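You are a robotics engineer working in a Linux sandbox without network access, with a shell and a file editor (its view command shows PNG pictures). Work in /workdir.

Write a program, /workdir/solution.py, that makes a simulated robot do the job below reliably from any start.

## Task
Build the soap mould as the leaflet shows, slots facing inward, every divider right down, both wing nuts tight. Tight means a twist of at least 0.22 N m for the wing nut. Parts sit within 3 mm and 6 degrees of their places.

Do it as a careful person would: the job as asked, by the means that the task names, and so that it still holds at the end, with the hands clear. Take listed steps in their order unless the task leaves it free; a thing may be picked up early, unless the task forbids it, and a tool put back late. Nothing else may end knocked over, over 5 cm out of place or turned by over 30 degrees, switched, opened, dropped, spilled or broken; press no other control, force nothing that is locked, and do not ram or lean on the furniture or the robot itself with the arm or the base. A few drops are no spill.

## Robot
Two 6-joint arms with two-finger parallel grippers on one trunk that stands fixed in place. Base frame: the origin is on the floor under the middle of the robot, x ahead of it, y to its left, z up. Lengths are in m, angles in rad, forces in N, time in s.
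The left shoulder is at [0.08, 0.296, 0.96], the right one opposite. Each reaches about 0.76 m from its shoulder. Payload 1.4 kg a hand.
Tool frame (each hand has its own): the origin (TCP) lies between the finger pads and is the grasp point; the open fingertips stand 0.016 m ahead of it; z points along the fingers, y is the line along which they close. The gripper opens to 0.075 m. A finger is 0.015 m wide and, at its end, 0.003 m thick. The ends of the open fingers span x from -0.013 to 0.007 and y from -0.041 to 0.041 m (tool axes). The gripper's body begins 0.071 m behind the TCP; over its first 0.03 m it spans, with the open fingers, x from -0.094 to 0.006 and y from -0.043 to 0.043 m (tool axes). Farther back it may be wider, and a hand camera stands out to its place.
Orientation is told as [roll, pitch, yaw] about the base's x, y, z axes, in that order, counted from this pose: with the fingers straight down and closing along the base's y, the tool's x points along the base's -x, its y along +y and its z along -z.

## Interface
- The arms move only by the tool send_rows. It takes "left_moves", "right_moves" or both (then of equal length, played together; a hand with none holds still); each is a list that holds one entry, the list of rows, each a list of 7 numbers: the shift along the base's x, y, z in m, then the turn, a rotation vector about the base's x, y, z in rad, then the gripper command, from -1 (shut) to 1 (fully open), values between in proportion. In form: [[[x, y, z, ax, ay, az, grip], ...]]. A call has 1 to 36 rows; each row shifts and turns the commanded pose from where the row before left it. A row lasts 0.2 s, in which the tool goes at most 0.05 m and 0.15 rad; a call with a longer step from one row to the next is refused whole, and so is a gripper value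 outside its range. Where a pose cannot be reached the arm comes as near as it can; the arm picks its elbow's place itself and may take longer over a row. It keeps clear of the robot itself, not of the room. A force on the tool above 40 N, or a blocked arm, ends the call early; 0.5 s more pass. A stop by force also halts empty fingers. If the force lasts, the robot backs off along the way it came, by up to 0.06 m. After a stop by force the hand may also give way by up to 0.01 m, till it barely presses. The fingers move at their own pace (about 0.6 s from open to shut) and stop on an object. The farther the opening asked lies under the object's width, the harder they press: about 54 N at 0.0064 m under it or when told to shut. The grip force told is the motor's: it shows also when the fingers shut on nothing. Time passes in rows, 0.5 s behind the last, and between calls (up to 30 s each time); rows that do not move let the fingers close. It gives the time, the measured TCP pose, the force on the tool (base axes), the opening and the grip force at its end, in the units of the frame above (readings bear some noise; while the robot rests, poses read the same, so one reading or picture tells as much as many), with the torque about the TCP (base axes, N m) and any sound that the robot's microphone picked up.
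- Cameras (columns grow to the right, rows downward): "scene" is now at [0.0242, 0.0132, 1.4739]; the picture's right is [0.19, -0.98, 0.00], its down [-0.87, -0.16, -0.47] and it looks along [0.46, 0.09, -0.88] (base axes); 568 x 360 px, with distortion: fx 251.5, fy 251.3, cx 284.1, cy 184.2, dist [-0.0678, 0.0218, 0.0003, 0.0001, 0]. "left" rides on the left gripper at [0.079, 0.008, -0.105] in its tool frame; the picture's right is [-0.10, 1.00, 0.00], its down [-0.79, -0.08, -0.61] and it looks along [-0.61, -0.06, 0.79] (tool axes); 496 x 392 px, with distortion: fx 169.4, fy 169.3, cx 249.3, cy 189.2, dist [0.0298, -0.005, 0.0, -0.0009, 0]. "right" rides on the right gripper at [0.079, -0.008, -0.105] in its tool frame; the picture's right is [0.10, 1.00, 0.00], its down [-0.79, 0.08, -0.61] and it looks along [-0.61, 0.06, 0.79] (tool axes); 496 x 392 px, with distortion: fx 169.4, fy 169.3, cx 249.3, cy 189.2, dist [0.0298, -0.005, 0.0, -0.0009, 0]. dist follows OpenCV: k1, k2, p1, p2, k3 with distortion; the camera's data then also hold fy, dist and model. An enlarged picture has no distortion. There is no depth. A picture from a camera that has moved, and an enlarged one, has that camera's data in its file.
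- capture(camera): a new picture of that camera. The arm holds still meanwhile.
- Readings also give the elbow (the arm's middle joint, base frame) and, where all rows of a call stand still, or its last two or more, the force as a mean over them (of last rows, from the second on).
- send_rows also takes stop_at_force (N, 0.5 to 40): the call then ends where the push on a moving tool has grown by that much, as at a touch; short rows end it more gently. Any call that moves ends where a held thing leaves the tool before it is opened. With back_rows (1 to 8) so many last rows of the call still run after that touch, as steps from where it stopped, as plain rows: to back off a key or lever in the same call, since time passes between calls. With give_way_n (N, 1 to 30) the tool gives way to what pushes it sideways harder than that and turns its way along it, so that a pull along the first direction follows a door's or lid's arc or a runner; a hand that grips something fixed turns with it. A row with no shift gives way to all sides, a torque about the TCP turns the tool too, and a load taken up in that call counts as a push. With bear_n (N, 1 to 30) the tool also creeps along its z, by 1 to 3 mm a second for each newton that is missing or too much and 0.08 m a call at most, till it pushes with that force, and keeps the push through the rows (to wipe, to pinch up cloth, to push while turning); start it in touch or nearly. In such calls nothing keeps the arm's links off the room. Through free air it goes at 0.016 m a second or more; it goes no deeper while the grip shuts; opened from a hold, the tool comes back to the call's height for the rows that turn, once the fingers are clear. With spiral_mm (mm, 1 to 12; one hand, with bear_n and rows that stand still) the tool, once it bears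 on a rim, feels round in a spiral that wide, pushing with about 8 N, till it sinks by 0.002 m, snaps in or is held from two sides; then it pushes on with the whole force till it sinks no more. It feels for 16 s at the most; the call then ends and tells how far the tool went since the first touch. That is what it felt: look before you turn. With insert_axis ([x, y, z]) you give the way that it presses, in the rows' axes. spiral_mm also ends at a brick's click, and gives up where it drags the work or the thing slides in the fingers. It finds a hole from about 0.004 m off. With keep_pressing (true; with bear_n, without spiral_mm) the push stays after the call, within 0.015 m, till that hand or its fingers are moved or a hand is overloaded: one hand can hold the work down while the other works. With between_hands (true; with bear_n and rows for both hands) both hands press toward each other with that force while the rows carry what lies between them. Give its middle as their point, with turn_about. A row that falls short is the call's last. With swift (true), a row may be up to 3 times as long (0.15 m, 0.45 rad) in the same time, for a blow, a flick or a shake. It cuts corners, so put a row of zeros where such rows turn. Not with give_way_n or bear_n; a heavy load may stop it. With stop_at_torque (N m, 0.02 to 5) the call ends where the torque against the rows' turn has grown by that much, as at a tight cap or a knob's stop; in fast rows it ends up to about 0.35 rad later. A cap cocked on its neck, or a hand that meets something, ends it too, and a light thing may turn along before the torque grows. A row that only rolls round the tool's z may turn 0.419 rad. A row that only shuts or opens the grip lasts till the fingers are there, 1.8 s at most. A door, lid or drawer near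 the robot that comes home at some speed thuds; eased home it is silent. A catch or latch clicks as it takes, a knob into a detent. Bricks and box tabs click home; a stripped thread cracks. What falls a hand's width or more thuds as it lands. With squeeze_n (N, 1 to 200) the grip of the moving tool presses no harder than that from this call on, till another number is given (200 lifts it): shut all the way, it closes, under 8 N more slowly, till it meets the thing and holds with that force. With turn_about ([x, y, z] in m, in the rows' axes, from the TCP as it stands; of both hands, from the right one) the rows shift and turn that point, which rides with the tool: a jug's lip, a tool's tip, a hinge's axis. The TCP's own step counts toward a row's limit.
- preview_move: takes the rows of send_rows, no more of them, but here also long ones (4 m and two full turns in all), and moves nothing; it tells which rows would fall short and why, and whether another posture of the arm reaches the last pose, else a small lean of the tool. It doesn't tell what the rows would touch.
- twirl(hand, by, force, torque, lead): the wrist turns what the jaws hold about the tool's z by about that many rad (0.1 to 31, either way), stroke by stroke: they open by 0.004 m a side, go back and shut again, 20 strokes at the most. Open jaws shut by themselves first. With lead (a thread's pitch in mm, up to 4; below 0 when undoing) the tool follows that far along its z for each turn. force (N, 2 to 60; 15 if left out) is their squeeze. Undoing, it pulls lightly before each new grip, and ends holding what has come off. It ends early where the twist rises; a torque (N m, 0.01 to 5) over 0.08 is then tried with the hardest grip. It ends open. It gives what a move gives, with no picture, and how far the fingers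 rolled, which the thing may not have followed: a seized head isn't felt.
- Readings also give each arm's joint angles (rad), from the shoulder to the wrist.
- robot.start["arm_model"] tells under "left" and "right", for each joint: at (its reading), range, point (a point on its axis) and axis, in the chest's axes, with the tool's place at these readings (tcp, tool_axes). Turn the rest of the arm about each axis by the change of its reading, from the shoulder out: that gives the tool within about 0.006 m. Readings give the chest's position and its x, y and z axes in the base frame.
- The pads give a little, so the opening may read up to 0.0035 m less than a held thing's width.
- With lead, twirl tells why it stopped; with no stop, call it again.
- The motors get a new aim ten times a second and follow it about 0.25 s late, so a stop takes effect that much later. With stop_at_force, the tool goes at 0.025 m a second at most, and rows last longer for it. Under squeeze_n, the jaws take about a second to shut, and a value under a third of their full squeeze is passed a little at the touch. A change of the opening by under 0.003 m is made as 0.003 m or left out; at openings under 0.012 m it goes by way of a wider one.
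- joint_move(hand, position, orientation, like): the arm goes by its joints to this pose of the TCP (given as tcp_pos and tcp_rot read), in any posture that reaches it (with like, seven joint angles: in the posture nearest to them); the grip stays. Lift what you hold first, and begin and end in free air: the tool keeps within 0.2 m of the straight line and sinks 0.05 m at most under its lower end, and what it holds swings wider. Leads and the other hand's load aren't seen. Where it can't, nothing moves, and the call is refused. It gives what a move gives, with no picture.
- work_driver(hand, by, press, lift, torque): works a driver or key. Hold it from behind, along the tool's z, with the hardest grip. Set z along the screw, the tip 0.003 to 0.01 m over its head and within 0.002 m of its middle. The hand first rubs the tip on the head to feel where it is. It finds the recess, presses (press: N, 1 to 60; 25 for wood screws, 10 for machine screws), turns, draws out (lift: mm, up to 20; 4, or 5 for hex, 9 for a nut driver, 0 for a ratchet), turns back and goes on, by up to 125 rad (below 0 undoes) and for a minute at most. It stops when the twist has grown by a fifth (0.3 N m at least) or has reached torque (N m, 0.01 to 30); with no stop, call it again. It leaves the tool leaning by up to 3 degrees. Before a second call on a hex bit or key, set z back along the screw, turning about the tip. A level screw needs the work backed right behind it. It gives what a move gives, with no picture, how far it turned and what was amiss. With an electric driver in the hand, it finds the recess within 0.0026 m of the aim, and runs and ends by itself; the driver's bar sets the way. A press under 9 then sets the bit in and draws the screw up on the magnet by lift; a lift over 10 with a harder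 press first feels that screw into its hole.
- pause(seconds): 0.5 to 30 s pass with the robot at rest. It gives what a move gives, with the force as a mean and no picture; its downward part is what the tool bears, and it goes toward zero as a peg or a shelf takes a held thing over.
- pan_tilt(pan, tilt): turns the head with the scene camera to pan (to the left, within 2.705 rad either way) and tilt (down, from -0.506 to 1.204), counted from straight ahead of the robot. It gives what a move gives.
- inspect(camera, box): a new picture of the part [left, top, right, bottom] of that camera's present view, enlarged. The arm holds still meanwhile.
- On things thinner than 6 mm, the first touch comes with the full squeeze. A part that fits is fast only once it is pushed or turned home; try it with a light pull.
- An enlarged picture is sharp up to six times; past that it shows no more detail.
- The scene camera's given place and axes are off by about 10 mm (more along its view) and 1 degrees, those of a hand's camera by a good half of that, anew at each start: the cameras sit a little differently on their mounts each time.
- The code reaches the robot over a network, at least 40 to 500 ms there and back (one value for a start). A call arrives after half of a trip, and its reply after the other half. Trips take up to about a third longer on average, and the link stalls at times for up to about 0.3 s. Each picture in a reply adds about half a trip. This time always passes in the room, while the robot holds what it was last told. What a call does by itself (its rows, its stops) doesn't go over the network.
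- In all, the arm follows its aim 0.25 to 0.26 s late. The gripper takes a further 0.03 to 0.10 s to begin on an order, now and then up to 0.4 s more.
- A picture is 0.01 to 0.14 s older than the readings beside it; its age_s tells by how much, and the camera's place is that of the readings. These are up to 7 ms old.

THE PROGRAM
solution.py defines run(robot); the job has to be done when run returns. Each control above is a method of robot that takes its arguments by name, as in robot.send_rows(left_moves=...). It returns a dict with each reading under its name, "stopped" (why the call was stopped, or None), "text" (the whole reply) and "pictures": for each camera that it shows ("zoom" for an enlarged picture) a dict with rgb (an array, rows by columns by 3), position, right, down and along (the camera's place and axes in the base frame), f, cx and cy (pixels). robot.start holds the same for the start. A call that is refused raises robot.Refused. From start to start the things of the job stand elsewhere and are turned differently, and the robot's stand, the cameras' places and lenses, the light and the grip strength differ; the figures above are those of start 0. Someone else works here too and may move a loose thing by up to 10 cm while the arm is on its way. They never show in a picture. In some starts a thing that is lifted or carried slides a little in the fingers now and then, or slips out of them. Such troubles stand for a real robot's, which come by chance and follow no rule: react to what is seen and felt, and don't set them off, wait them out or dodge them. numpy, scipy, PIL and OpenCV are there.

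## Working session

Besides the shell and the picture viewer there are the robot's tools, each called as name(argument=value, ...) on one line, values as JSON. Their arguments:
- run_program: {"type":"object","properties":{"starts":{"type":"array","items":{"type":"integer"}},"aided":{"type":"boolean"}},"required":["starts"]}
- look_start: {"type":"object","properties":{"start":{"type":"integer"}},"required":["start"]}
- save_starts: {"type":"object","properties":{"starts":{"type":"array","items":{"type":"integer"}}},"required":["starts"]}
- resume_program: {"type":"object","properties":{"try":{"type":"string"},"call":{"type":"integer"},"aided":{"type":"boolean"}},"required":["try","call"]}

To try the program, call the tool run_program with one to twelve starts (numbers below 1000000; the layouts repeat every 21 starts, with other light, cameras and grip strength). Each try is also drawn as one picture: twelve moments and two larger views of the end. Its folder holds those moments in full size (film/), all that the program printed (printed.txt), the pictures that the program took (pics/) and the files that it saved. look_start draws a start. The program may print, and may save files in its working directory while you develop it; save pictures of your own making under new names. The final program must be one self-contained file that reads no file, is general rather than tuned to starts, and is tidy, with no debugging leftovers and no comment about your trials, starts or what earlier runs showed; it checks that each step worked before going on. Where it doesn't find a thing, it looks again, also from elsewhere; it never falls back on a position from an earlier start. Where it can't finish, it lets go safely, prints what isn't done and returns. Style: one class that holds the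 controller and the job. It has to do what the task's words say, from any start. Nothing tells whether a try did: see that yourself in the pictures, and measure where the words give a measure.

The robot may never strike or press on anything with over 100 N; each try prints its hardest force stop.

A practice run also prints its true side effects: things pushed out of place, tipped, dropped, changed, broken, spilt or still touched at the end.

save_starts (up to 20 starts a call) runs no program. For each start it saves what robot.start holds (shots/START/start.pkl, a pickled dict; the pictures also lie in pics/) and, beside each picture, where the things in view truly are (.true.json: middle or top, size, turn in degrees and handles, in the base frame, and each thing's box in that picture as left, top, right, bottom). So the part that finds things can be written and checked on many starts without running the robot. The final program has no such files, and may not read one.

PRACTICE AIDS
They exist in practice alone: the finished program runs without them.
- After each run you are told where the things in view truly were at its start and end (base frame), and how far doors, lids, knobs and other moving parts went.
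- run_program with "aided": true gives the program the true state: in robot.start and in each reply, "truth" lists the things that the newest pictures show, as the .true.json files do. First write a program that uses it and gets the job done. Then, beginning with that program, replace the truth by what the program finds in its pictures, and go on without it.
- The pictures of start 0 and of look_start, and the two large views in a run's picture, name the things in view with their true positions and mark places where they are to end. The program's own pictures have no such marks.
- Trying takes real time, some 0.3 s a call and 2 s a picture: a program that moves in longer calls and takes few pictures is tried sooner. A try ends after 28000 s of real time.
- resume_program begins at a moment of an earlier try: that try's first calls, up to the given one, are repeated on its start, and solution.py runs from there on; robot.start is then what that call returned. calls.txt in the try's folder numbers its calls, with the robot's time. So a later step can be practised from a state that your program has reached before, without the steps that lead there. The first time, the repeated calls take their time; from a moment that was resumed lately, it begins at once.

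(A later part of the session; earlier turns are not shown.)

run_program(starts=[0,1,2,3,4,6,9,10,11,14,16,18], aided=true)

```text
start 0: the program ran to its end; ended at 1322 s after 719 calls; force stops 0; side effects: none; picture: runs/050_start0/film.png
truly, at the start (base frame, m): mould base middle [0.509, 0.13, 0.784], turned -90.0 degrees; long mould side middle [0.327, 0.382, 0.764], turned 92.0 degrees; short mould end middle [0.462, 0.316, 0.76], turned -31.0 degrees; clamp bar middle [0.351, 0.126, 0.748], turned 139.0 degrees; long mould side middle [0.65, 0.533, 0.764], turned 178.0 degrees; short mould end middle [0.625, 0.277, 0.76], turned -76.0 degrees; clamp bar middle [0.539, 0.411, 0.748], turned 6.0 degrees; long divider middle [0.584, -0.161, 0.764], turned -58.0 degrees; cross divider middle [0.498, -0.215, 0.773], turned -58.0 degrees; cross divider middle [0.526, -0.197, 0.773], turned -58.0 degrees; cross divider middle [0.555, -0.179, 0.773], turned -58.0 degrees; wing nut middle [0.384, 0.007, 0.747], turned 160.0 degrees; wing nut middle [0.429, -0.157, 0.747], turned -32.0 degrees; divider block middle [0.541, -0.188, 0.747], turned -58.0 degrees
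truly, at the end (base frame, m): mould base middle [0.354, 0.035, 0.784], turned -87.0 degrees; long mould side middle [0.407, 0.038, 0.778], turned 93.0 degrees; short mould end middle [0.361, -0.057, 0.782], turned 3.0 degrees; clamp bar middle [0.414, 0.481, 0.748], turned -179.0 degrees; long mould side middle [0.301, 0.032, 0.778], turned -87.0 degrees; short mould end middle [0.349, 0.127, 0.782], turned -177.0 degrees; clamp bar middle [0.539, 0.411, 0.748], turned 6.0 degrees; long divider middle [0.354, 0.035, 0.78], turned 94.0 degrees; cross divider middle [0.351, 0.079, 0.789], turned -177.0 degrees; wing nut middle [0.366, -0.203, 0.75], turned 151.0 degrees; divider block middle [0.539, -0.189, 0.747], turned -57.0 degrees; leaflet middle [0.794, 0.028, 0.873], turned -100.0 degrees
z2.3 1.00/169 0.98/200 0.99/184 1.00/276 0.97/146 0.75/58 0.96/208 shift [0. 0. 0.] fix [0. 0. 0.]
   change [-1.4  0.1 -5.6 -0.2 -1.8 -0. ]
#198 look l BASE z6.0 0.93/145 0.95/173 0.93/143 1.00/252 0.20/8 0.88/106 0.95/186 shift [1.1 0.8 0.3] fix [0.2 0.  0.1] held [-0.3  0.2  0.  -0.   0.  -0. ]
  from [ 0.3  0.2 41.4 -0.   0.1 -0.2]
#199 side r CROSS z2.6 1.00/170 0.99/174 0.99/169 1.00/243 0.98/135 0.00/1 0.91/164 shift [0. 0. 0.] fix [0. 0. 0.]
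   change [ 0.5 -0.1 -0.1  0.2 -0.1  0. ]
  at [ 0.3  0.  31.4  0.  -0.1  0. ] [-2.7  2.8  0.6]
#200 side r CROSS z2.6 1.00/141 1.00/136 0.99/189 1.00/274 0.91/136 1.00/67 0.97/140 shift [0. 0. 0.] fix [0. 0. 0.]
   change [-0.7  0.   0.8 -0.1  0.2 -0. ]
  at [ 0.1  0.2  0.5  0.2  0.  -0.1] [ 0.2 -0.8  5.6]
#201 side r CROSS z2.6 0.98/171 1.00/111 0.99/190 1.00/275 0.90/130 0.91/109 0.94/157 shift [0. 0. 0.] fix [0. 0. 0.]
   change [ 0.6 -0.   0.2 -0.2 -0.1 -0. ]
  at [ 0.6 -0.   0.2 -0.2 -0.1 -0. ] [ 0.5  0.8 -1.3]
ALL RECOVERED
stopped

start 1: the program ran to its end; ended at 2545 s after 1118 calls; force stops 0; side effects: none; picture: runs/050_start1/film.png
truly, at the start (base frame, m): mould base middle [0.51, -0.091, 0.784], turned -113.0 degrees; long mould side middle [0.313, 0.275, 0.764], turned -84.0 degrees; short mould end middle [0.439, 0.193, 0.76], turned 66.0 degrees; clamp bar middle [0.296, -0.113, 0.748], turned 33.0 degrees; long mould side middle [0.37, 0.213, 0.764], turned 84.0 degrees; short mould end middle [0.457, 0.092, 0.76], turned 173.0 degrees; clamp bar middle [0.496, 0.324, 0.748], turned -39.0 degrees; long divider middle [0.396, -0.409, 0.764], turned -120.0 degrees; cross divider middle [0.308, -0.357, 0.773], turned -120.0 degrees; cross divider middle [0.337, -0.374, 0.773], turned -120.0 degrees; cross divider middle [0.367, -0.391, 0.773], turned -120.0 degrees; wing nut middle [0.297, -0.27, 0.747], turned 98.0 degrees; wing nut middle [0.297, -0.505, 0.747], turned -168.0 degrees; divider block middle [0.352, -0.383, 0.747], turned -120.0 degrees
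truly, at the end (base frame, m): mould base middle [0.359, -0.033, 0.784], turned -91.0 degrees; long mould side middle [0.306, -0.033, 0.778], turned -91.0 degrees; short mould end middle [0.361, 0.059, 0.782], turned 179.0 degrees; clamp bar middle [0.357, -0.143, 0.804], turned 90.0 degrees; long mould side middle [0.412, -0.034, 0.778], turned 89.0 degrees; short mould end middle [0.358, -0.125, 0.782], turned 179.0 degrees; clamp bar middle [0.361, 0.077, 0.804], turned -91.0 degrees; long divider middle [0.359, -0.033, 0.78], turned -91.0 degrees; cross divider middle [0.359, -0.033, 0.789], turned 179.0 degrees; cross divider middle [0.359, -0.077, 0.789], turned 179.0 degrees; cross divider middle [0.359, 0.011, 0.789], turned 179.0 degrees; wing nut middle [0.361, 0.077, 0.829], turned 85.0 degrees; wing nut middle [0.357, -0.143, 0.822], turned -116.0 degrees; leaflet middle [0.77, -0.018, 0.873], turned -96.0 degrees
0.19 0.3  0.98]
#281 side l NUT z2.7 0.35/296 1.00/67 0.95/117 0.91/113 1.00/114 1.00/192 0.97/147 0.90/235 0.93/160 0.20/91 0.00/0 0.92/148 0.68/88 shift [0. 0. 0.] fix [0. 0. 0.]
   change [ 2.1 -0.3 -2.   0.1  0.4 -0. ]
#282 look r BASE z5.9 0.86/78 0.89/30 0.00/0 0.00/0 0.00/0 0.88/73 0.00/0 0.78/141 0.00/0 0.00/0 0.97/135 0.00/0 0.78/294 shift [0.2 0.5 0.1] fix [-0.8  0.   0.2] held [-1.7 -0.9  0.5  0.5 -0.1 -0.2]
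  from [-0.1 -0.3 16.9 -0.   0.1  0.1]
#283 side l NUT z3.3 0.52/226 1.00/72 0.85/100 0.89/109 0.94/116 1.00/124 1.00/99 0.91/227 1.00/27 0.28/55 0.00/0 0.00/0 0.82/101 shift [0. 0. 0.] fix [0. 0. 0.]
   change [ 0.   0.1 -0.9  0.   0.4  0. ]
  at [-0.   0.   8.3  0.   0.2  0.1] [ 0.1 -0.3  0.3]
#284 side l NUT z3.3 0.54/229 1.00/68 0.83/98 0.89/107 1.00/117 1.00/112 1.00/101 0.91/225 1.00/23 0.64/60 0.00/0 0.00/0 0.76/98 shift [0. 0. 0.] fix [0. 0. 0.]
   change [-0.2  0.1  0.7  0.1  0.6  0. ]
  at [ 0.   0.1  8.4 -0.1  0.3  0.1] [-0.3 -0.5  1.1]
ALL RECOVERED
stopped

start 2: the program ran to its end; ended at 1913 s after 1005 calls; force stops 0; side effects: none; picture: runs/050_start2/film.png
truly, at the start (base frame, m): mould base middle [0.484, 0.043, 0.784], turned -67.0 degrees; long mould side middle [0.331, 0.45, 0.764], turned -87.0 degrees; short mould end middle [0.461, 0.245, 0.76], turned 172.0 degrees; clamp bar middle [0.296, 0.04, 0.748], turned -28.0 degrees; long mould side middle [0.375, 0.37, 0.764], turned 90.0 degrees; short mould end middle [0.531, 0.402, 0.76], turned 175.0 degrees; clamp bar middle [0.483, 0.304, 0.748], turned 89.0 degrees; long divider middle [0.531, -0.248, 0.764], turned -106.0 degrees; cross divider middle [0.433, -0.22, 0.773], turned -106.0 degrees; cross divider middle [0.466, -0.229, 0.773], turned -106.0 degrees; cross divider middle [0.498, -0.238, 0.773], turned -106.0 degrees; wing nut middle [0.322, -0.099, 0.747], turned 31.0 degrees; wing nut middle [0.363, -0.262, 0.747], turned -178.0 degrees; divider block middle [0.482, -0.234, 0.747], turned -106.0 degrees
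truly, at the end (base frame, m): mould base middle [0.35, 0.008, 0.784], turned -89.0 degrees; long mould side middle [0.403, 0.008, 0.778], turned 91.0 degrees; short mould end middle [0.349, 0.099, 0.782], turned -179.0 degrees; clamp bar middle [0.348, 0.118, 0.804], turned -89.0 degrees; long mould side middle [0.297, 0.007, 0.778], turned -89.0 degrees; short mould end middle [0.352, -0.084, 0.782], turned 0.0 degrees; clamp bar middle [0.351, -0.103, 0.804], turned 92.0 degrees; long divider middle [0.35, 0.008, 0.78], turned -89.0 degrees; cross divider middle [0.35, 0.052, 0.789], turned -179.0 degrees; cross divider middle [0.351, 0.008, 0.789], turned -179.0 degrees; cross divider middle [0.351, -0.037, 0.789], turned -179.0 degrees; wing nut middle [0.349, 0.118, 0.829], turned 29.0 degrees; divider block middle [0.48, -0.233, 0.747], turned -106.0 degrees; leaflet middle [0.775, 0.123, 0.873], turned -98.0 degrees
117 116 116 116 110] [0.36 0.41 0.98]
#242 side l NUT z3.1 0.24/179 0.00/2 0.94/68 0.50/93 0.67/108 0.47/145 0.88/172 0.89/128 0.90/217 0.29/29 0.00/0 0.61/77 0.91/119 shift [0. 0. 0.] fix [0. 0. 0.]
   change [ 1.3 -0.1 -2.5 -0.2 -1.  -0. ]
#243 look r BASE z6.0 0.00/86 1.00/12 0.00/0 0.00/0 1.00/2 1.00/52 0.00/0 0.00/0 0.00/206 0.00/0 1.00/84 0.00/0 0.73/289 shift [ 1.2 -0.3  0. ] fix [-0.3 -0.1  0.2] held [-0.6 -1.   0.5  0.4  0.   0.3]
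  from [-0.3 -0.5 17.7  0.   0.2 -0.1]
#244 side l NUT z3.9 0.39/180 0.00/0 1.00/9 0.50/32 1.00/75 0.42/86 0.21/92 0.00/0 0.98/222 0.00/0 0.00/0 0.00/0 0.72/113 shift [0. 0. 0.] fix [0. 0. 0.]
   change [-0.1  0.2 -0.7  0.   0.2 -0. ]
  at [ 0.   0.4  8.4  0.3 -0.2 -0.1] [1.1 1.2 1.1]
#245 side l NUT z3.9 0.39/182 0.00/0 1.00/6 1.00/32 1.00/77 0.39/83 0.16/84 0.00/0 0.98/225 0.00/0 0.00/0 0.00/0 0.74/113 shift [0. 0. 0.] fix [0. 0. 0.]
   change [-0.6  0.3 -0.4  0.1 -0.6 -0. ]
  at [ 0.2  0.1  8.1  0.6 -1.   0. ] [4.1 3.7 1.9]
ALL RECOVERED
stopped

start 3: the program ran to its end; ended at 1684 s after 978 calls; force stops 0; side effects: none; picture: runs/050_start3/film.png
truly, at the start (base frame, m): mould base middle [0.559, 0.067, 0.784], turned 100.0 degrees; long mould side middle [0.349, 0.492, 0.764], turned 87.0 degrees; short mould end middle [0.513, 0.309, 0.76], turned -157.0 degrees; clamp bar middle [0.367, 0.098, 0.748], turned -18.0 degrees; long mould side middle [0.405, 0.33, 0.764], turned -83.0 degrees; short mould end middle [0.624, 0.283, 0.76], turned -60.0 degrees; clamp bar middle [0.559, 0.426, 0.748], turned -13.0 degrees; long divider middle [0.578, -0.242, 0.764], turned -64.0 degrees; cross divider middle [0.486, -0.286, 0.773], turned -64.0 degrees; cross divider middle [0.517, -0.272, 0.773], turned -64.0 degrees; cross divider middle [0.547, -0.257, 0.773], turned -64.0 degrees; wing nut middle [0.415, -0.088, 0.747], turned -81.0 degrees; wing nut middle [0.335, -0.309, 0.747], turned -109.0 degrees; divider block middle [0.532, -0.264, 0.747], turned -64.0 degrees
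truly, at the end (base frame, m): mould base middle [0.368, -0.004, 0.784], turned 87.0 degrees; long mould side middle [0.315, -0.002, 0.778], turned -93.0 degrees; short mould end middle [0.372, 0.088, 0.782], turned 178.0 degrees; clamp bar middle [0.338, 0.289, 0.748], turned 28.0 degrees; long mould side middle [0.421, -0.006, 0.778], turned 87.0 degrees; short mould end middle [0.363, -0.096, 0.782], turned -2.0 degrees; clamp bar middle [0.559, 0.426, 0.748], turned -13.0 degrees; long divider middle [0.367, -0.004, 0.78], turned 87.0 degrees; cross divider middle [0.484, -0.289, 0.773], turned -62.0 degrees; cross divider middle [0.514, -0.273, 0.773], turned -62.0 degrees; cross divider middle [0.365, -0.048, 0.789], turned 178.0 degrees; wing nut middle [0.381, -0.245, 0.75], turned 1.0 degrees; wing nut middle [0.335, -0.309, 0.747], turned -109.0 degrees; divider block middle [0.529, -0.265, 0.747], turned -62.0 degrees
.3 0.99/199 1.00/147 1.00/155 1.00/216 0.90/60 0.61/138 0.94/217 shift [0. 0. 0.] fix [0. 0. 0.]
   change [ 1.1 -0.1 -4.  -0.3  1.   0.1]
#248 look r BASE z6.1 0.92/133 0.98/195 0.96/145 0.99/243 0.00/0 0.75/157 0.92/176 shift [-0.1  0.4  0. ] fix [ 0.4  0.  -0.1] held [ 0.4  0.2  0.   0.1 -0.  -0.4]
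  from [ 0.9 -0.1 41.9  0.1 -0.2 -0. ]
#249 side l CROSS z2.5 0.99/195 1.00/119 0.98/139 1.00/176 0.97/61 0.00/7 0.95/170 shift [0. 0. 0.] fix [0. 0. 0.]
   change [-1.   0.  -0.7 -0.1  0.3  0.1]
  at [-1.  -0.5 29.7 -0.2  0.2  0.2] [-0.2  0.6 -0.3]
#250 side l CROSS z2.4 0.99/174 1.00/95 0.98/152 0.99/198 1.00/60 1.00/72 0.95/127 shift [0. 0. 0.] fix [0. 0. 0.]
   change [-0.3 -0.2  1.2 -0.5 -0.2  0. ]
  at [-0.4  0.3  0.8 -0.3 -0.3  0.1] [ 0.2 -0.4  3.8]
#251 side l CROSS z2.4 1.00/202 1.00/111 1.00/155 0.99/197 1.00/60 0.89/116 0.95/153 shift [0. 0. 0.] fix [0. 0. 0.]
   change [-0.6 -0.2  0.2 -0.4  0.1  0. ]
  at [-0.6 -0.2  0.2 -0.4  0.1  0. ] [-3.2 -3.4 -1.2]
ALL RECOVERED
stopped

start 4: the program ran to its end; ended at 1803 s after 964 calls; force stops 0; side effects: none; picture: runs/050_start4/film.png
truly, at the start (base frame, m): mould base middle [0.581, 0.177, 0.784], turned 94.0 degrees; long mould side middle [0.386, 0.482, 0.764], turned 93.0 degrees; short mould end middle [0.428, 0.183, 0.76], turned 106.0 degrees; clamp bar middle [0.423, -0.092, 0.748], turned 175.0 degrees; long mould side middle [0.457, 0.382, 0.764], turned 84.0 degrees; short mould end middle [0.554, 0.383, 0.76], turned 59.0 degrees; clamp bar middle [0.712, 0.425, 0.748], turned -31.0 degrees; long divider middle [0.58, -0.146, 0.764], turned -74.0 degrees; cross divider middle [0.482, -0.174, 0.773], turned -74.0 degrees; cross divider middle [0.515, -0.164, 0.773], turned -74.0 degrees; cross divider middle [0.547, -0.155, 0.773], turned -74.0 degrees; wing nut middle [0.44, 0.034, 0.747], turned 110.0 degrees; wing nut middle [0.33, -0.118, 0.747], turned 136.0 degrees; divider block middle [0.531, -0.16, 0.747], turned -74.0 degrees
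truly, at the end (base frame, m): mould base middle [0.352, 0.051, 0.784], turned 89.0 degrees; long mould side middle [0.405, 0.05, 0.778], turned 89.0 degrees; short mould end middle [0.353, 0.143, 0.782], turned 179.0 degrees; clamp bar middle [0.372, -0.204, 0.748], turned 151.0 degrees; long mould side middle [0.298, 0.052, 0.778], turned -91.0 degrees; short mould end middle [0.349, -0.041, 0.782], turned -2.0 degrees; clamp bar middle [0.712, 0.425, 0.748], turned -31.0 degrees; long divider middle [0.475, 0.008, 0.775], turned 41.0 degrees; cross divider middle [0.485, -0.173, 0.773], turned -74.0 degrees; cross divider middle [0.518, -0.164, 0.773], turned -74.0 degrees; cross divider middle [0.55, -0.154, 0.773], turned -74.0 degrees; wing nut middle [0.404, -0.294, 0.75], turned 60.0 degrees; wing nut middle [0.405, -0.386, 0.75], turned 149.0 degrees; leaflet middle [0.83, 0.097, 0.873], turned -95.0 degrees; divider block middle [0.534, -0.159, 0.747], turned -74.0 degrees
choose r NUT z5.9 0.64/134 shift [0.1 0.  0. ] fix [-0.5 -0.  -0. ]
  lead inf
== saved stock call 942 t 1757.6
  scores [89. 66. 61. 60. 55. 46. 44.]
#262 choose r SPINE z1.2 0.64/169 shift [ 2.1 -0.1  0.4] fix [ 0. -0.  0.]
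#263 look r SPINE z1.8 0.00/169 shift [ 0.8  1.2 -0.2] fix [0.3 0.  0. ]
  approach miss [3.5 2.1 3.  0.1 0.1 0. ] [-8.3 -4.9  2.2]
  dragged long divider right [-72.5   33.81   0.  ] [-75.23  36.66  -0.  ] [-1.  -0.2 -0.2]
  scores [-28. -39. -42. -43. -70. -70. -70.]
#264 choose l SPINE z2.5 0.00/48 shift [22.5 -9.5  6.6] fix [-1.5  0.1  0.1]
  scores [-32. -38. -39. -41. -43. -63. -70.]
#265 choose l SPINE z2.4 0.00/32 shift [14.1  9.7 -9.3] fix [-1.  -0.   0.1]
  scores [-61. -66. -70. -75. -78. -79. -80.]
#266 choose l SPINE z2.1 0.01/15 shift [-4.  -9.3 -5.7] fix [-0.1  0.  -0. ]
Setback: the long divider is not where it seemed to be.
  in Runti build > work > wrapped > fit_in > fetch > make_sure call 964 t 1802.6
== saved trouble call 964 t 1802.6
stopped

start 6: the program ran to its end; ended at 1566 s after 912 calls; force stops 0; side effects: none; picture: runs/050_start6/film.png
truly, at the start (base frame, m): mould base middle [0.606, 0.121, 0.784], turned 99.0 degrees; long mould side middle [0.416, 0.419, 0.764], turned -94.0 degrees; short mould end middle [0.565, 0.3, 0.76], turned -9.0 degrees; clamp bar middle [0.414, 0.039, 0.748], turned -117.0 degrees; long mould side middle [0.583, 0.376, 0.764], turned -178.0 degrees; short mould end middle [0.405, 0.158, 0.76], turned 69.0 degrees; clamp bar middle [0.559, 0.481, 0.748], turned -93.0 degrees; long divider middle [0.576, -0.235, 0.764], turned -70.0 degrees; cross divider middle [0.48, -0.27, 0.773], turned -70.0 degrees; cross divider middle [0.512, -0.258, 0.773], turned -70.0 degrees; cross divider middle [0.544, -0.247, 0.773], turned -70.0 degrees; wing nut middle [0.465, -0.058, 0.747], turned 33.0 degrees; wing nut middle [0.411, -0.196, 0.747], turned -159.0 degrees; divider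 block middle [0.528, -0.252, 0.747], turned -70.0 degrees
truly, at the end (base frame, m): mould base middle [0.408, 0.013, 0.784], turned 87.0 degrees; long mould side middle [0.461, 0.011, 0.778], turned 87.0 degrees; short mould end middle [0.404, -0.078, 0.782], turned -3.0 degrees; clamp bar middle [0.403, -0.096, 0.804], turned 87.0 degrees; long mould side middle [0.355, 0.015, 0.778], turned -93.0 degrees; short mould end middle [0.412, 0.106, 0.782], turned 178.0 degrees; clamp bar middle [0.559, 0.481, 0.748], turned -93.0 degrees; long divider middle [0.408, 0.013, 0.78], turned 87.0 degrees; cross divider middle [0.407, 0.013, 0.789], turned -2.0 degrees; cross divider middle [0.405, -0.031, 0.789], turned -2.0 degrees; cross divider middle [0.41, 0.058, 0.789], turned -3.0 degrees; wing nut middle [0.412, -0.195, 0.747], turned 169.0 degrees; divider block middle [0.524, -0.254, 0.747], turned -70.0 degrees; leaflet middle [0.868, 0.095, 0.873], turned -85.0 degrees
ix [0. 0. 0.]
   change [ 0.2 -0.  -1.5  0.2  2.1 -0. ]
#244 look r BASE z6.0 1.00/147 0.96/55 0.00/0 0.87/152 0.95/92 1.00/93 0.97/81 0.98/59 0.00/0 0.87/146 shift [ 1.2 -0.8 -0.1] fix [-0.5 -0.1 -0.1] held [ 0.4 -0.8  0.1  0.2 -0.  -0.9]
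  from [-0.4  0.1 28.1 -0.   0.  -0.1]
#245 side l BAR z2.3 0.03/18 1.00/39 1.00/77 0.96/107 0.78/129 0.97/192 1.00/127 0.86/126 0.00/0 0.94/206 shift [0. 0. 0.] fix [0. 0. 0.]
   change [-0.6  0.1  0.5 -0.1 -0.2  0. ]
  at [-0.5  0.6 18.   0.  -0.2  0.1] [ 0.3 -0.3  0.4]
#246 side l BAR z2.2 0.00/4 1.00/37 0.91/75 0.96/109 0.92/134 0.97/172 0.98/103 0.98/126 0.00/0 0.96/194 shift [0. 0. 0.] fix [0. 0. 0.]
   change [-0.1  0.4  0.2  0.1 -0.1  0. ]
  at [-0.4 -0.3  0.4 -0.2  0.2  0.1] [2.4 0.2 2.2]
#247 side l BAR z2.3 0.05/26 1.00/39 0.95/77 0.96/108 0.86/133 0.93/169 0.98/103 0.91/127 0.00/0 0.94/229 shift [0. 0. 0.] fix [0. 0. 0.]
   change [-0.3  0.2 -0.1  0.1  0.  -0. ]
  at [-0.3  0.2 -0.1  0.1  0.  -0. ] [ 0.4  1.1 -1.7]
ALL RECOVERED
stopped

start 9: the program ran to its end; ended at 1800 s after 876 calls; force stops 0; side effects: mould nut is still touched; picture: runs/050_start9/film.png
truly, at the start (base frame, m): mould base middle [0.546, 0.106, 0.784], turned 84.0 degrees; long mould side middle [0.388, 0.424, 0.764], turned -106.0 degrees; short mould end middle [0.645, 0.436, 0.76], turned 95.0 degrees; clamp bar middle [0.372, 0.122, 0.748], turned 31.0 degrees; long mould side middle [0.458, 0.392, 0.764], turned 93.0 degrees; short mould end middle [0.721, 0.38, 0.76], turned 93.0 degrees; clamp bar middle [0.519, 0.417, 0.748], turned 7.0 degrees; long divider middle [0.612, -0.168, 0.764], turned -72.0 degrees; cross divider middle [0.515, -0.199, 0.773], turned -72.0 degrees; cross divider middle [0.547, -0.189, 0.773], turned -72.0 degrees; cross divider middle [0.58, -0.178, 0.773], turned -72.0 degrees; wing nut middle [0.425, -0.152, 0.747], turned 78.0 degrees; wing nut middle [0.41, -0.294, 0.747], turned -153.0 degrees; divider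 block middle [0.564, -0.184, 0.747], turned -72.0 degrees
truly, at the end (base frame, m): mould base middle [0.404, 0.054, 0.784], turned 90.0 degrees; long mould side middle [0.457, 0.054, 0.778], turned 90.0 degrees; short mould end middle [0.404, 0.147, 0.782], turned 180.0 degrees; clamp bar middle [0.403, -0.055, 0.804], turned 90.0 degrees; long mould side middle [0.35, 0.055, 0.778], turned -90.0 degrees; short mould end middle [0.403, -0.038, 0.782], turned 0.0 degrees; clamp bar middle [0.404, 0.164, 0.804], turned -90.0 degrees; long divider middle [0.404, 0.054, 0.78], turned 89.0 degrees; cross divider middle [0.405, 0.099, 0.789], turned 180.0 degrees; cross divider middle [0.404, 0.055, 0.789], turned 180.0 degrees; cross divider middle [0.403, 0.01, 0.789], turned 0.0 degrees; wing nut middle [0.403, -0.056, 0.829], turned -52.0 degrees; wing nut middle [0.425, -0.117, 0.747], turned 70.0 degrees; divider block middle [0.554, -0.177, 0.747], turned -83.0 degrees; leaflet middle [0.824, 0.06, 0.873], turned -79.0 degrees
 [13 22 22 35 35 35 46 46 46 61 61 61  4 18 23] [0.14 0.21 1.01]
#243 side l NUT z3.4 1.00/126 0.90/47 0.90/117 0.93/47 0.00/0 0.92/79 1.00/65 0.95/234 0.00/0 0.89/132 0.00/0 0.94/98 shift [0. 0. 0.] fix [0. 0. 0.]
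   change [ 0.6 -0.1 -4.4  0.2 -0.5 -0.1]
#244 look r BASE z5.9 0.00/86 1.00/48 0.58/54 0.00/0 0.00/0 0.94/54 0.00/0 0.00/242 0.00/0 0.84/44 0.00/0 0.55/191 shift [-0.6  0.5 -0. ] fix [ 0.6  0.  -0.2] held [ 2.5  0.6  0.1  0.1  0.  -0.4]
  from [ 0.9 -0.2 17.6 -0.1 -0.   0. ]
#245 side l NUT z4.1 1.00/105 1.00/41 0.91/117 1.00/28 0.00/0 0.88/78 1.00/53 0.93/222 0.00/0 0.94/132 0.00/0 0.80/116 shift [0. 0. 0.] fix [0. 0. 0.]
   change [ 0.5 -0.2  0.8  0.   0.2  0.1]
  at [0.7 0.2 8.8 0.  0.4 0.2] [-1.2 -1.4 -0.6]
#246 side l NUT z4.1 1.00/104 1.00/40 0.91/120 1.00/23 0.00/0 0.92/77 0.95/53 0.92/220 0.00/0 0.94/131 0.00/0 0.83/118 shift [0. 0. 0.] fix [0. 0. 0.]
   change [ 0.5  0.   0.1 -0.1  0.1  0.1]
  at [-0.2 -0.   8.3 -0.4  0.3  0.1] [0.4 1.3 3.5]
ALL RECOVERED
stopped

start 10: the program ran to its end; ended at 1462 s after 975 calls; force stops 0; side effects: none; picture: runs/050_start10/film.png
truly, at the start (base frame, m): mould base middle [0.465, -0.114, 0.784], turned -92.0 degrees; long mould side middle [0.467, 0.287, 0.764], turned -94.0 degrees; short mould end middle [0.691, 0.075, 0.76], turned -113.0 degrees; clamp bar middle [0.421, 0.14, 0.748], turned -175.0 degrees; long mould side middle [0.532, 0.237, 0.764], turned 95.0 degrees; short mould end middle [0.405, 0.301, 0.76], turned 65.0 degrees; clamp bar middle [0.685, 0.204, 0.748], turned 48.0 degrees; long divider middle [0.685, -0.37, 0.764], turned -96.0 degrees; cross divider middle [0.584, -0.359, 0.773], turned -96.0 degrees; cross divider middle [0.618, -0.363, 0.773], turned -96.0 degrees; cross divider middle [0.652, -0.366, 0.773], turned -96.0 degrees; wing nut middle [0.5, -0.374, 0.747], turned -165.0 degrees; wing nut middle [0.514, -0.502, 0.747], turned 151.0 degrees
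truly, at the end (base frame, m): mould base middle [0.463, 0.002, 0.784], turned -88.0 degrees; long mould side middle [0.411, 0.0, 0.778], turned -88.0 degrees; short mould end middle [0.467, -0.09, 0.782], turned 2.0 degrees; clamp bar middle [0.425, 0.48, 0.748], turned 1.0 degrees; long mould side middle [0.517, 0.004, 0.778], turned 92.0 degrees; short mould end middle [0.462, 0.094, 0.782], turned -178.0 degrees; clamp bar middle [0.685, 0.204, 0.748], turned 48.0 degrees; long divider middle [0.465, 0.002, 0.78], turned 92.0 degrees; cross divider middle [0.501, -0.353, 0.773], turned -86.0 degrees; cross divider middle [0.54, -0.362, 0.773], turned -86.0 degrees; cross divider middle [0.198, -0.016, 0.048], turned 44.0 degrees; wing nut middle [0.472, -0.373, 0.747], turned -130.0 degrees; wing nut middle [0.514, -0.502, 0.747], turned 151.0 degrees; divider block middle [0.553, -0.357, 0.747], turned -86.0 degrees; leaflet middle [0.834, -0.087, 0.873], turned -92.0 degrees
ss divider [0.198, -0.015, 0.048] 44.0 tilt 90
Setback: a cross divider is nowhere to be seen.
  in Runti build > work > recover > search_table call 875 t 1325.3
== saved trouble call 875 t 1325.3
located base [0.38] [464.36   1.8  740.  ] 93
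  scores [763.]
#141 choose l BASE z1.7 0.99/399 0.93/194 0.96/178 0.99/317 1.00/129 0.90/134 shift [-0.5 -0.5 -1.1] fix [ 0.1 -0.1  0.2]
  scores [768.]
#142 choose l BASE z1.9 0.99/399 0.91/201 0.94/176 0.99/320 1.00/125 0.88/137 shift [-0.1 -0.  -0. ] fix [ 0.  -0.   0.1]
  lead inf
located divider block [0.42] [ 551.59 -360.46  740.  ] -86
  scores [341. -73.]
#143 choose r BLOCK z2.7 0.90/226 0.98/190 0.99/190 shift [2.  1.6 0.1] fix [ 1.4  0.3 -0.1]
  scores [355. 355. -72. -72.]
#144 choose r BLOCK z3.1 0.92/236 0.97/191 0.98/189 shift [-0.4 -0.  -0.1] fix [ 0.3  0.1 -0. ]
  lead inf
Setback: a cross divider is nowhere to be seen.
  in Runti build > work > recover > search_table call 975 t 1461.6
== saved trouble call 975 t 1461.6
stopped

start 11: the program ran to its end; ended at 1654 s after 841 calls; force stops 0; side effects: mould nut is still touched; picture: runs/050_start11/film.png
truly, at the start (base frame, m): mould base middle [0.653, 0.064, 0.784], turned -85.0 degrees; long mould side middle [0.422, 0.389, 0.764], turned -79.0 degrees; short mould end middle [0.497, 0.231, 0.76], turned -5.0 degrees; clamp bar middle [0.399, 0.089, 0.748], turned -12.0 degrees; long mould side middle [0.547, 0.456, 0.764], turned 81.0 degrees; short mould end middle [0.474, 0.014, 0.76], turned 106.0 degrees; clamp bar middle [0.711, 0.338, 0.748], turned 164.0 degrees; long divider middle [0.558, -0.214, 0.764], turned -66.0 degrees; cross divider middle [0.464, -0.254, 0.773], turned -66.0 degrees; cross divider middle [0.495, -0.241, 0.773], turned -66.0 degrees; cross divider middle [0.526, -0.227, 0.773], turned -66.0 degrees; wing nut middle [0.397, -0.149, 0.747], turned -10.0 degrees; wing nut middle [0.4, -0.288, 0.747], turned 117.0 degrees;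 divider block middle [0.511, -0.234, 0.747], turned -66.0 degrees
truly, at the end (base frame, m): mould base middle [0.46, 0.035, 0.784], turned -92.0 degrees; long mould side middle [0.406, 0.037, 0.778], turned -92.0 degrees; short mould end middle [0.457, -0.057, 0.782], turned -1.0 degrees; clamp bar middle [0.457, -0.075, 0.804], turned -92.0 degrees; long mould side middle [0.513, 0.034, 0.778], turned 88.0 degrees; short mould end middle [0.462, 0.127, 0.782], turned 178.0 degrees; clamp bar middle [0.463, 0.145, 0.804], turned -91.0 degrees; long divider middle [0.46, 0.035, 0.78], turned 89.0 degrees; cross divider middle [0.461, 0.08, 0.789], turned -1.0 degrees; cross divider middle [0.459, -0.009, 0.789], turned -1.0 degrees; cross divider middle [0.46, 0.035, 0.789], turned 179.0 degrees; wing nut middle [0.456, -0.074, 0.829], turned -60.0 degrees; wing nut middle [0.461, -0.304, 0.75], turned -173.0 degrees; divider block middle [0.508, -0.235, 0.747], turned -67.0 degrees
0 26 26 26 23 23 23 89 89 89  5  0] [0.27 0.24 1.01]
#229 side l NUT z3.5 1.00/103 0.95/81 0.76/121 0.89/115 0.81/87 1.00/107 0.95/112 0.97/229 0.00/0 0.00/0 0.97/126 0.84/129 shift [0. 0. 0.] fix [0. 0. 0.]
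   change [ 0.6 -0.3 -4.9 -0.1  0.3 -0.2]
#230 look r BASE z6.0 0.00/65 1.00/65 0.00/1 0.52/87 0.00/0 0.00/0 0.38/47 0.00/242 0.00/0 0.00/0 0.98/60 0.66/210 shift [-0.8 -0.3 -0.1] fix [0.9 0.1 0. ] held [ 2.8  0.8  0.2  0.1  0.  -0.5]
  from [ 0.   0.3 16.7  0.1  0.1  0.1]
#231 side l NUT z4.0 0.94/94 0.96/62 0.73/121 0.88/116 1.00/65 1.00/88 0.95/116 0.98/224 0.00/0 0.00/0 0.97/130 0.96/138 shift [0. 0. 0.] fix [0. 0. 0.]
   change [ 0.4  0.1  0.1 -0.   0.2  0. ]
  at [-0.2  0.1  8.4 -0.1  0.2  0. ] [ 0.   0.1 -0.3]
#232 side l NUT z4.0 0.88/95 0.97/63 0.75/123 0.88/117 1.00/66 1.00/86 0.98/119 0.98/222 0.00/0 0.00/0 0.97/126 0.97/128 shift [0. 0. 0.] fix [0. 0. 0.]
   change [ 0.3  0.1  0.8  0.  -0.1  0. ]
  at [ 1.2  0.   9.1 -0.2  0.2  0.2] [3.4 1.9 1.1]
ALL RECOVERED
stopped

start 14: the program ran to its end; ended at 1911 s after 1017 calls; force stops 0; side effects: none; picture: runs/050_start14/film.png
truly, at the start (base frame, m): mould base middle [0.519, 0.111, 0.784], turned -85.0 degrees; long mould side middle [0.344, 0.405, 0.764], turned -115.0 degrees; short mould end middle [0.683, 0.183, 0.76], turned -90.0 degrees; clamp bar middle [0.347, 0.1, 0.748], turned 62.0 degrees; long mould side middle [0.46, 0.455, 0.764], turned 103.0 degrees; short mould end middle [0.539, 0.384, 0.76], turned 62.0 degrees; clamp bar middle [0.641, 0.468, 0.748], turned 91.0 degrees; long divider middle [0.57, -0.158, 0.764], turned -82.0 degrees; cross divider middle [0.469, -0.172, 0.773], turned -82.0 degrees; cross divider middle [0.502, -0.167, 0.773], turned -82.0 degrees; cross divider middle [0.536, -0.163, 0.773], turned -82.0 degrees; wing nut middle [0.391, -0.064, 0.747], turned 106.0 degrees; wing nut middle [0.405, -0.209, 0.747], turned 142.0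 degrees; divider block middle [0.519, -0.165, 0.747], turned -82.0 degrees
truly, at the end (base frame, m): mould base middle [0.353, 0.056, 0.784], turned -92.0 degrees; long mould side middle [0.407, 0.054, 0.778], turned 88.0 degrees; short mould end middle [0.356, 0.148, 0.782], turned 179.0 degrees; clamp bar middle [0.39, -0.29, 0.748], turned 61.0 degrees; long mould side middle [0.3, 0.057, 0.778], turned -92.0 degrees; short mould end middle [0.351, -0.037, 0.782], turned 178.0 degrees; clamp bar middle [0.641, 0.468, 0.748], turned 91.0 degrees; long divider middle [0.354, 0.056, 0.78], turned -92.0 degrees; cross divider middle [0.481, -0.166, 0.773], turned -99.0 degrees; cross divider middle [0.511, -0.167, 0.773], turned -98.0 degrees; cross divider middle [0.517, -0.157, 0.781], turned -98.0 degrees; wing nut middle [0.391, -0.382, 0.75], turned 149.0 degrees; wing nut middle [0.405, -0.209, 0.747], turned 142.0 degrees; divider block middle [0.528, -0.17, 0.747], turned -99.0 degrees
  11. -12. -14. -14. -14.]
#277 choose r NUT z4.9 0.80/135 shift [ 1.   0.5 -4.5] fix [-0.9  0.   0. ]
  scores [ 55.  55. -39. -39.]
#278 choose r NUT z6.0 0.69/129 shift [-0.3 -0.1  0.7] fix [-0.4  0.   0. ]
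  lead inf
located wing nut [0.52 0.56 0.4 ] [ 392. -398.  740.] 161
  scores [ 43.  43.  42.  42. -10. -16. -16. -19.]
#279 choose r NUT z4.4 0.54/133 shift [ -2.3   3.9 -12.3] fix [-1.6 -0.1  0.1]
  scores [37. 37. 37. 37.]
#280 choose r NUT z6.0 0.49/123 shift [-0.1  0.1  0.3] fix [-0.3 -0.1  0. ]
  lead inf
== saved stock call 1014 t 1899.4
plan cross divider [10.02 10.02  6.98] left slop [ 16.   8. -15.] tip [ 48.61 -11.02  18.  ] tilt [-35, -36] to [520. 180. 990.] 180
  scores [ -3.  -5. -11. -14. -27. -29. -30.]
#281 choose l CROSS z4.9 0.06/45 shift [-0.4 -3.  -0.8] fix [-0.3  0.   0. ]
Setback: the cross divider is no longer in its place.
  in Runti build > work > wrapped > fit_in > fetch > pick > approach call 1017 t 1910.8
== saved trouble call 1017 t 1910.8
stopped

start 16: the program ran to its end; ended at 1529 s after 816 calls; force stops 0; side effects: mould nut is still touched; picture: runs/050_start16/film.png
truly, at the start (base frame, m): mould base middle [0.61, 0.02, 0.784], turned -90.0 degrees; long mould side middle [0.45, 0.303, 0.764], turned 68.0 degrees; short mould end middle [0.706, 0.387, 0.76], turned 99.0 degrees; clamp bar middle [0.467, 0.076, 0.748], turned -160.0 degrees; long mould side middle [0.555, 0.378, 0.764], turned 82.0 degrees; short mould end middle [0.723, 0.175, 0.76], turned 102.0 degrees; clamp bar middle [0.646, 0.31, 0.748], turned -174.0 degrees; long divider middle [0.552, -0.234, 0.764], turned -61.0 degrees; cross divider middle [0.463, -0.283, 0.773], turned -61.0 degrees; cross divider middle [0.493, -0.267, 0.773], turned -61.0 degrees; cross divider middle [0.522, -0.25, 0.773], turned -61.0 degrees; wing nut middle [0.435, -0.101, 0.747], turned 163.0 degrees; wing nut middle [0.387, -0.283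, 0.747], turned -32.0 degrees; divider block middle [0.508, -0.259, 0.747], turned -61.0 degrees
truly, at the end (base frame, m): mould base middle [0.462, 0.016, 0.784], turned -92.0 degrees; long mould side middle [0.409, 0.018, 0.778], turned -92.0 degrees; short mould end middle [0.466, 0.108, 0.782], turned 178.0 degrees; clamp bar middle [0.466, 0.126, 0.804], turned -92.0 degrees; long mould side middle [0.515, 0.015, 0.778], turned 88.0 degrees; short mould end middle [0.459, -0.076, 0.782], turned -2.0 degrees; clamp bar middle [0.458, -0.094, 0.804], turned -92.0 degrees; long divider middle [0.463, 0.016, 0.78], turned -92.0 degrees; cross divider middle [0.464, 0.061, 0.789], turned -2.0 degrees; cross divider middle [0.462, 0.016, 0.789], turned -2.0 degrees; cross divider middle [0.46, -0.028, 0.789], turned -2.0 degrees; wing nut middle [0.466, 0.126, 0.829], turned -113.0 degrees; wing nut middle [0.496, -0.197, 0.747], turned -108.0 degrees; divider block middle [0.504, -0.261, 0.747], turned -62.0 degrees; leaflet middle [0.894, 0.142, 0.873], turned -99.0 degrees
11 111 102 102 102  88  91  93  72] [ 0.38 -0.22  1.01]
#218 side r NUT z4.0 1.00/97 0.95/42 0.00/0 1.00/113 0.91/115 0.92/89 0.98/107 0.96/250 0.00/0 0.00/0 0.98/125 0.83/111 shift [0. 0. 0.] fix [0. 0. 0.]
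   change [ 0.1 -0.3 -1.8 -0.1 -0.6  0. ]
#219 look l BASE z5.9 0.00/30 1.00/4 0.00/0 0.00/0 0.00/0 0.00/0 0.00/10 1.00/226 0.00/0 0.00/0 1.00/109 0.70/231 shift [0.3 1.  0.1] fix [ 0.3 -0.1 -0.1] held [ 1.   0.   0.3 -0.2 -0.   0.1]
  from [-0.7  0.4 17.3  0.   0.   0.3]
#220 side r NUT z4.9 1.00/78 1.00/46 0.00/0 1.00/115 0.92/114 0.92/91 0.97/105 0.96/245 0.00/0 0.00/0 0.98/124 0.77/124 shift [0. 0. 0.] fix [0. 0. 0.]
   change [-0.7  0.3 -1.2 -0.1 -0.9  0. ]
  at [ 0.  -0.2  8.2  0.1 -0.6  0. ] [ 4.3 -2.1  2.1]
#221 side r NUT z5.0 1.00/78 1.00/46 0.00/0 1.00/113 0.92/113 0.96/92 0.97/102 0.96/243 0.00/0 0.00/0 1.00/126 0.82/130 shift [0. 0. 0.] fix [0. 0. 0.]
   change [ 0.  -0.2  1.2  0.  -1.   0.1]
  at [-0.7 -0.2  8.7 -0.  -0.6 -0.1] [-2.   1.   2.7]
ALL RECOVERED
stopped

start 18: the program ran to its end; ended at 1053 s after 644 calls; force stops 0; side effects: none; picture: runs/050_start18/film.png
truly, at the start (base frame, m): mould base middle [0.45, 0.005, 0.784], turned -72.0 degrees; long mould side middle [0.241, 0.347, 0.764], turned -108.0 degrees; short mould end middle [0.283, 0.027, 0.76], turned 117.0 degrees; clamp bar middle [0.438, 0.214, 0.748], turned 90.0 degrees; long mould side middle [0.532, 0.401, 0.764], turned 84.0 degrees; short mould end middle [0.348, 0.487, 0.76], turned -119.0 degrees; clamp bar middle [0.373, 0.297, 0.748], turned 136.0 degrees; long divider middle [0.32, -0.295, 0.764], turned -110.0 degrees; cross divider middle [0.224, -0.26, 0.773], turned -110.0 degrees; cross divider middle [0.256, -0.272, 0.773], turned -110.0 degrees; cross divider middle [0.288, -0.283, 0.773], turned -110.0 degrees; wing nut middle [0.271, -0.129, 0.747], turned 160.0 degrees; wing nut middle [0.267, -0.419, 0.747], turned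 -176.0 degrees; divider block middle [0.272, -0.278, 0.747], turned -110.0 degrees
truly, at the end (base frame, m): mould base middle [0.353, -0.015, 0.784], turned -98.0 degrees; long mould side middle [0.3, -0.008, 0.778], turned -98.0 degrees; short mould end middle [0.367, 0.076, 0.782], turned 172.0 degrees; clamp bar middle [0.438, 0.211, 0.748], turned 92.0 degrees; long mould side middle [0.406, -0.023, 0.778], turned 82.0 degrees; short mould end middle [0.341, -0.107, 0.782], turned 172.0 degrees; clamp bar middle [0.365, 0.291, 0.748], turned -7.0 degrees; long divider middle [0.353, -0.016, 0.78], turned 82.0 degrees; cross divider middle [0.224, -0.259, 0.773], turned -111.0 degrees; cross divider middle [0.256, -0.271, 0.773], turned -111.0 degrees; cross divider middle [0.347, -0.059, 0.789], turned 172.0 degrees; wing nut middle [0.367, -0.404, 0.75], turned 118.0 degrees; wing nut middle [0.267, -0.419, 0.747], turned -176.0 degrees; divider block middle [0.272, -0.277, 0.747], turned -111.0 degrees; leaflet middle [0.729, 0.121, 0.873], turned -95.0 degrees
S z2.2 0.08/124 1.00/129 0.99/233 0.97/254 1.00/102 0.89/152 0.84/165 shift [0. 0. 0.] fix [0. 0. 0.]
   change [-0.7 -0.   0.5 -0.1  0.1 -0.1]
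#181 look r BASE z6.0 0.96/152 0.96/198 0.92/141 1.00/255 0.00/3 0.97/153 0.94/135 shift [0.2 1.7 0.1] fix [ 0.1 -0.2  0. ] held [ 0.8 -0.   0.   0.   0.1 -0.1]
  from [ 0.5 -0.1 41.9 -0.1 -0.2  0.1]
#182 side l CROSS z2.4 0.07/121 0.97/104 0.84/198 0.97/228 0.76/103 1.00/6 0.93/160 shift [0. 0. 0.] fix [0. 0. 0.]
   change [-0.3  0.1 -1.4  0.1  0.1  0. ]
  at [ 0.3 -0.8 29.8  0.2  0.2  0.1] [1.9 0.8 0. ]
#183 side l CROSS z2.4 0.10/88 1.00/77 0.83/209 0.99/250 0.74/103 0.62/61 0.95/140 shift [0. 0. 0.] fix [0. 0. 0.]
   change [ 1.3  0.   1.4 -0.  -0.2  0. ]
  at [ 1.   0.6  0.6  0.3 -0.1  0.2] [-2.8 -1.6  3.2]
#184 side l CROSS z2.4 0.10/119 0.99/82 0.83/224 0.99/260 0.74/101 0.67/112 0.95/163 shift [0. 0. 0.] fix [0. 0. 0.]
   change [ 0.9  0.1  0.2 -0.  -0.1  0.1]
  at [ 0.9  0.1  0.2 -0.  -0.1  0.1] [-0.2  0.1 -0.7]
ALL RECOVERED
stopped
```

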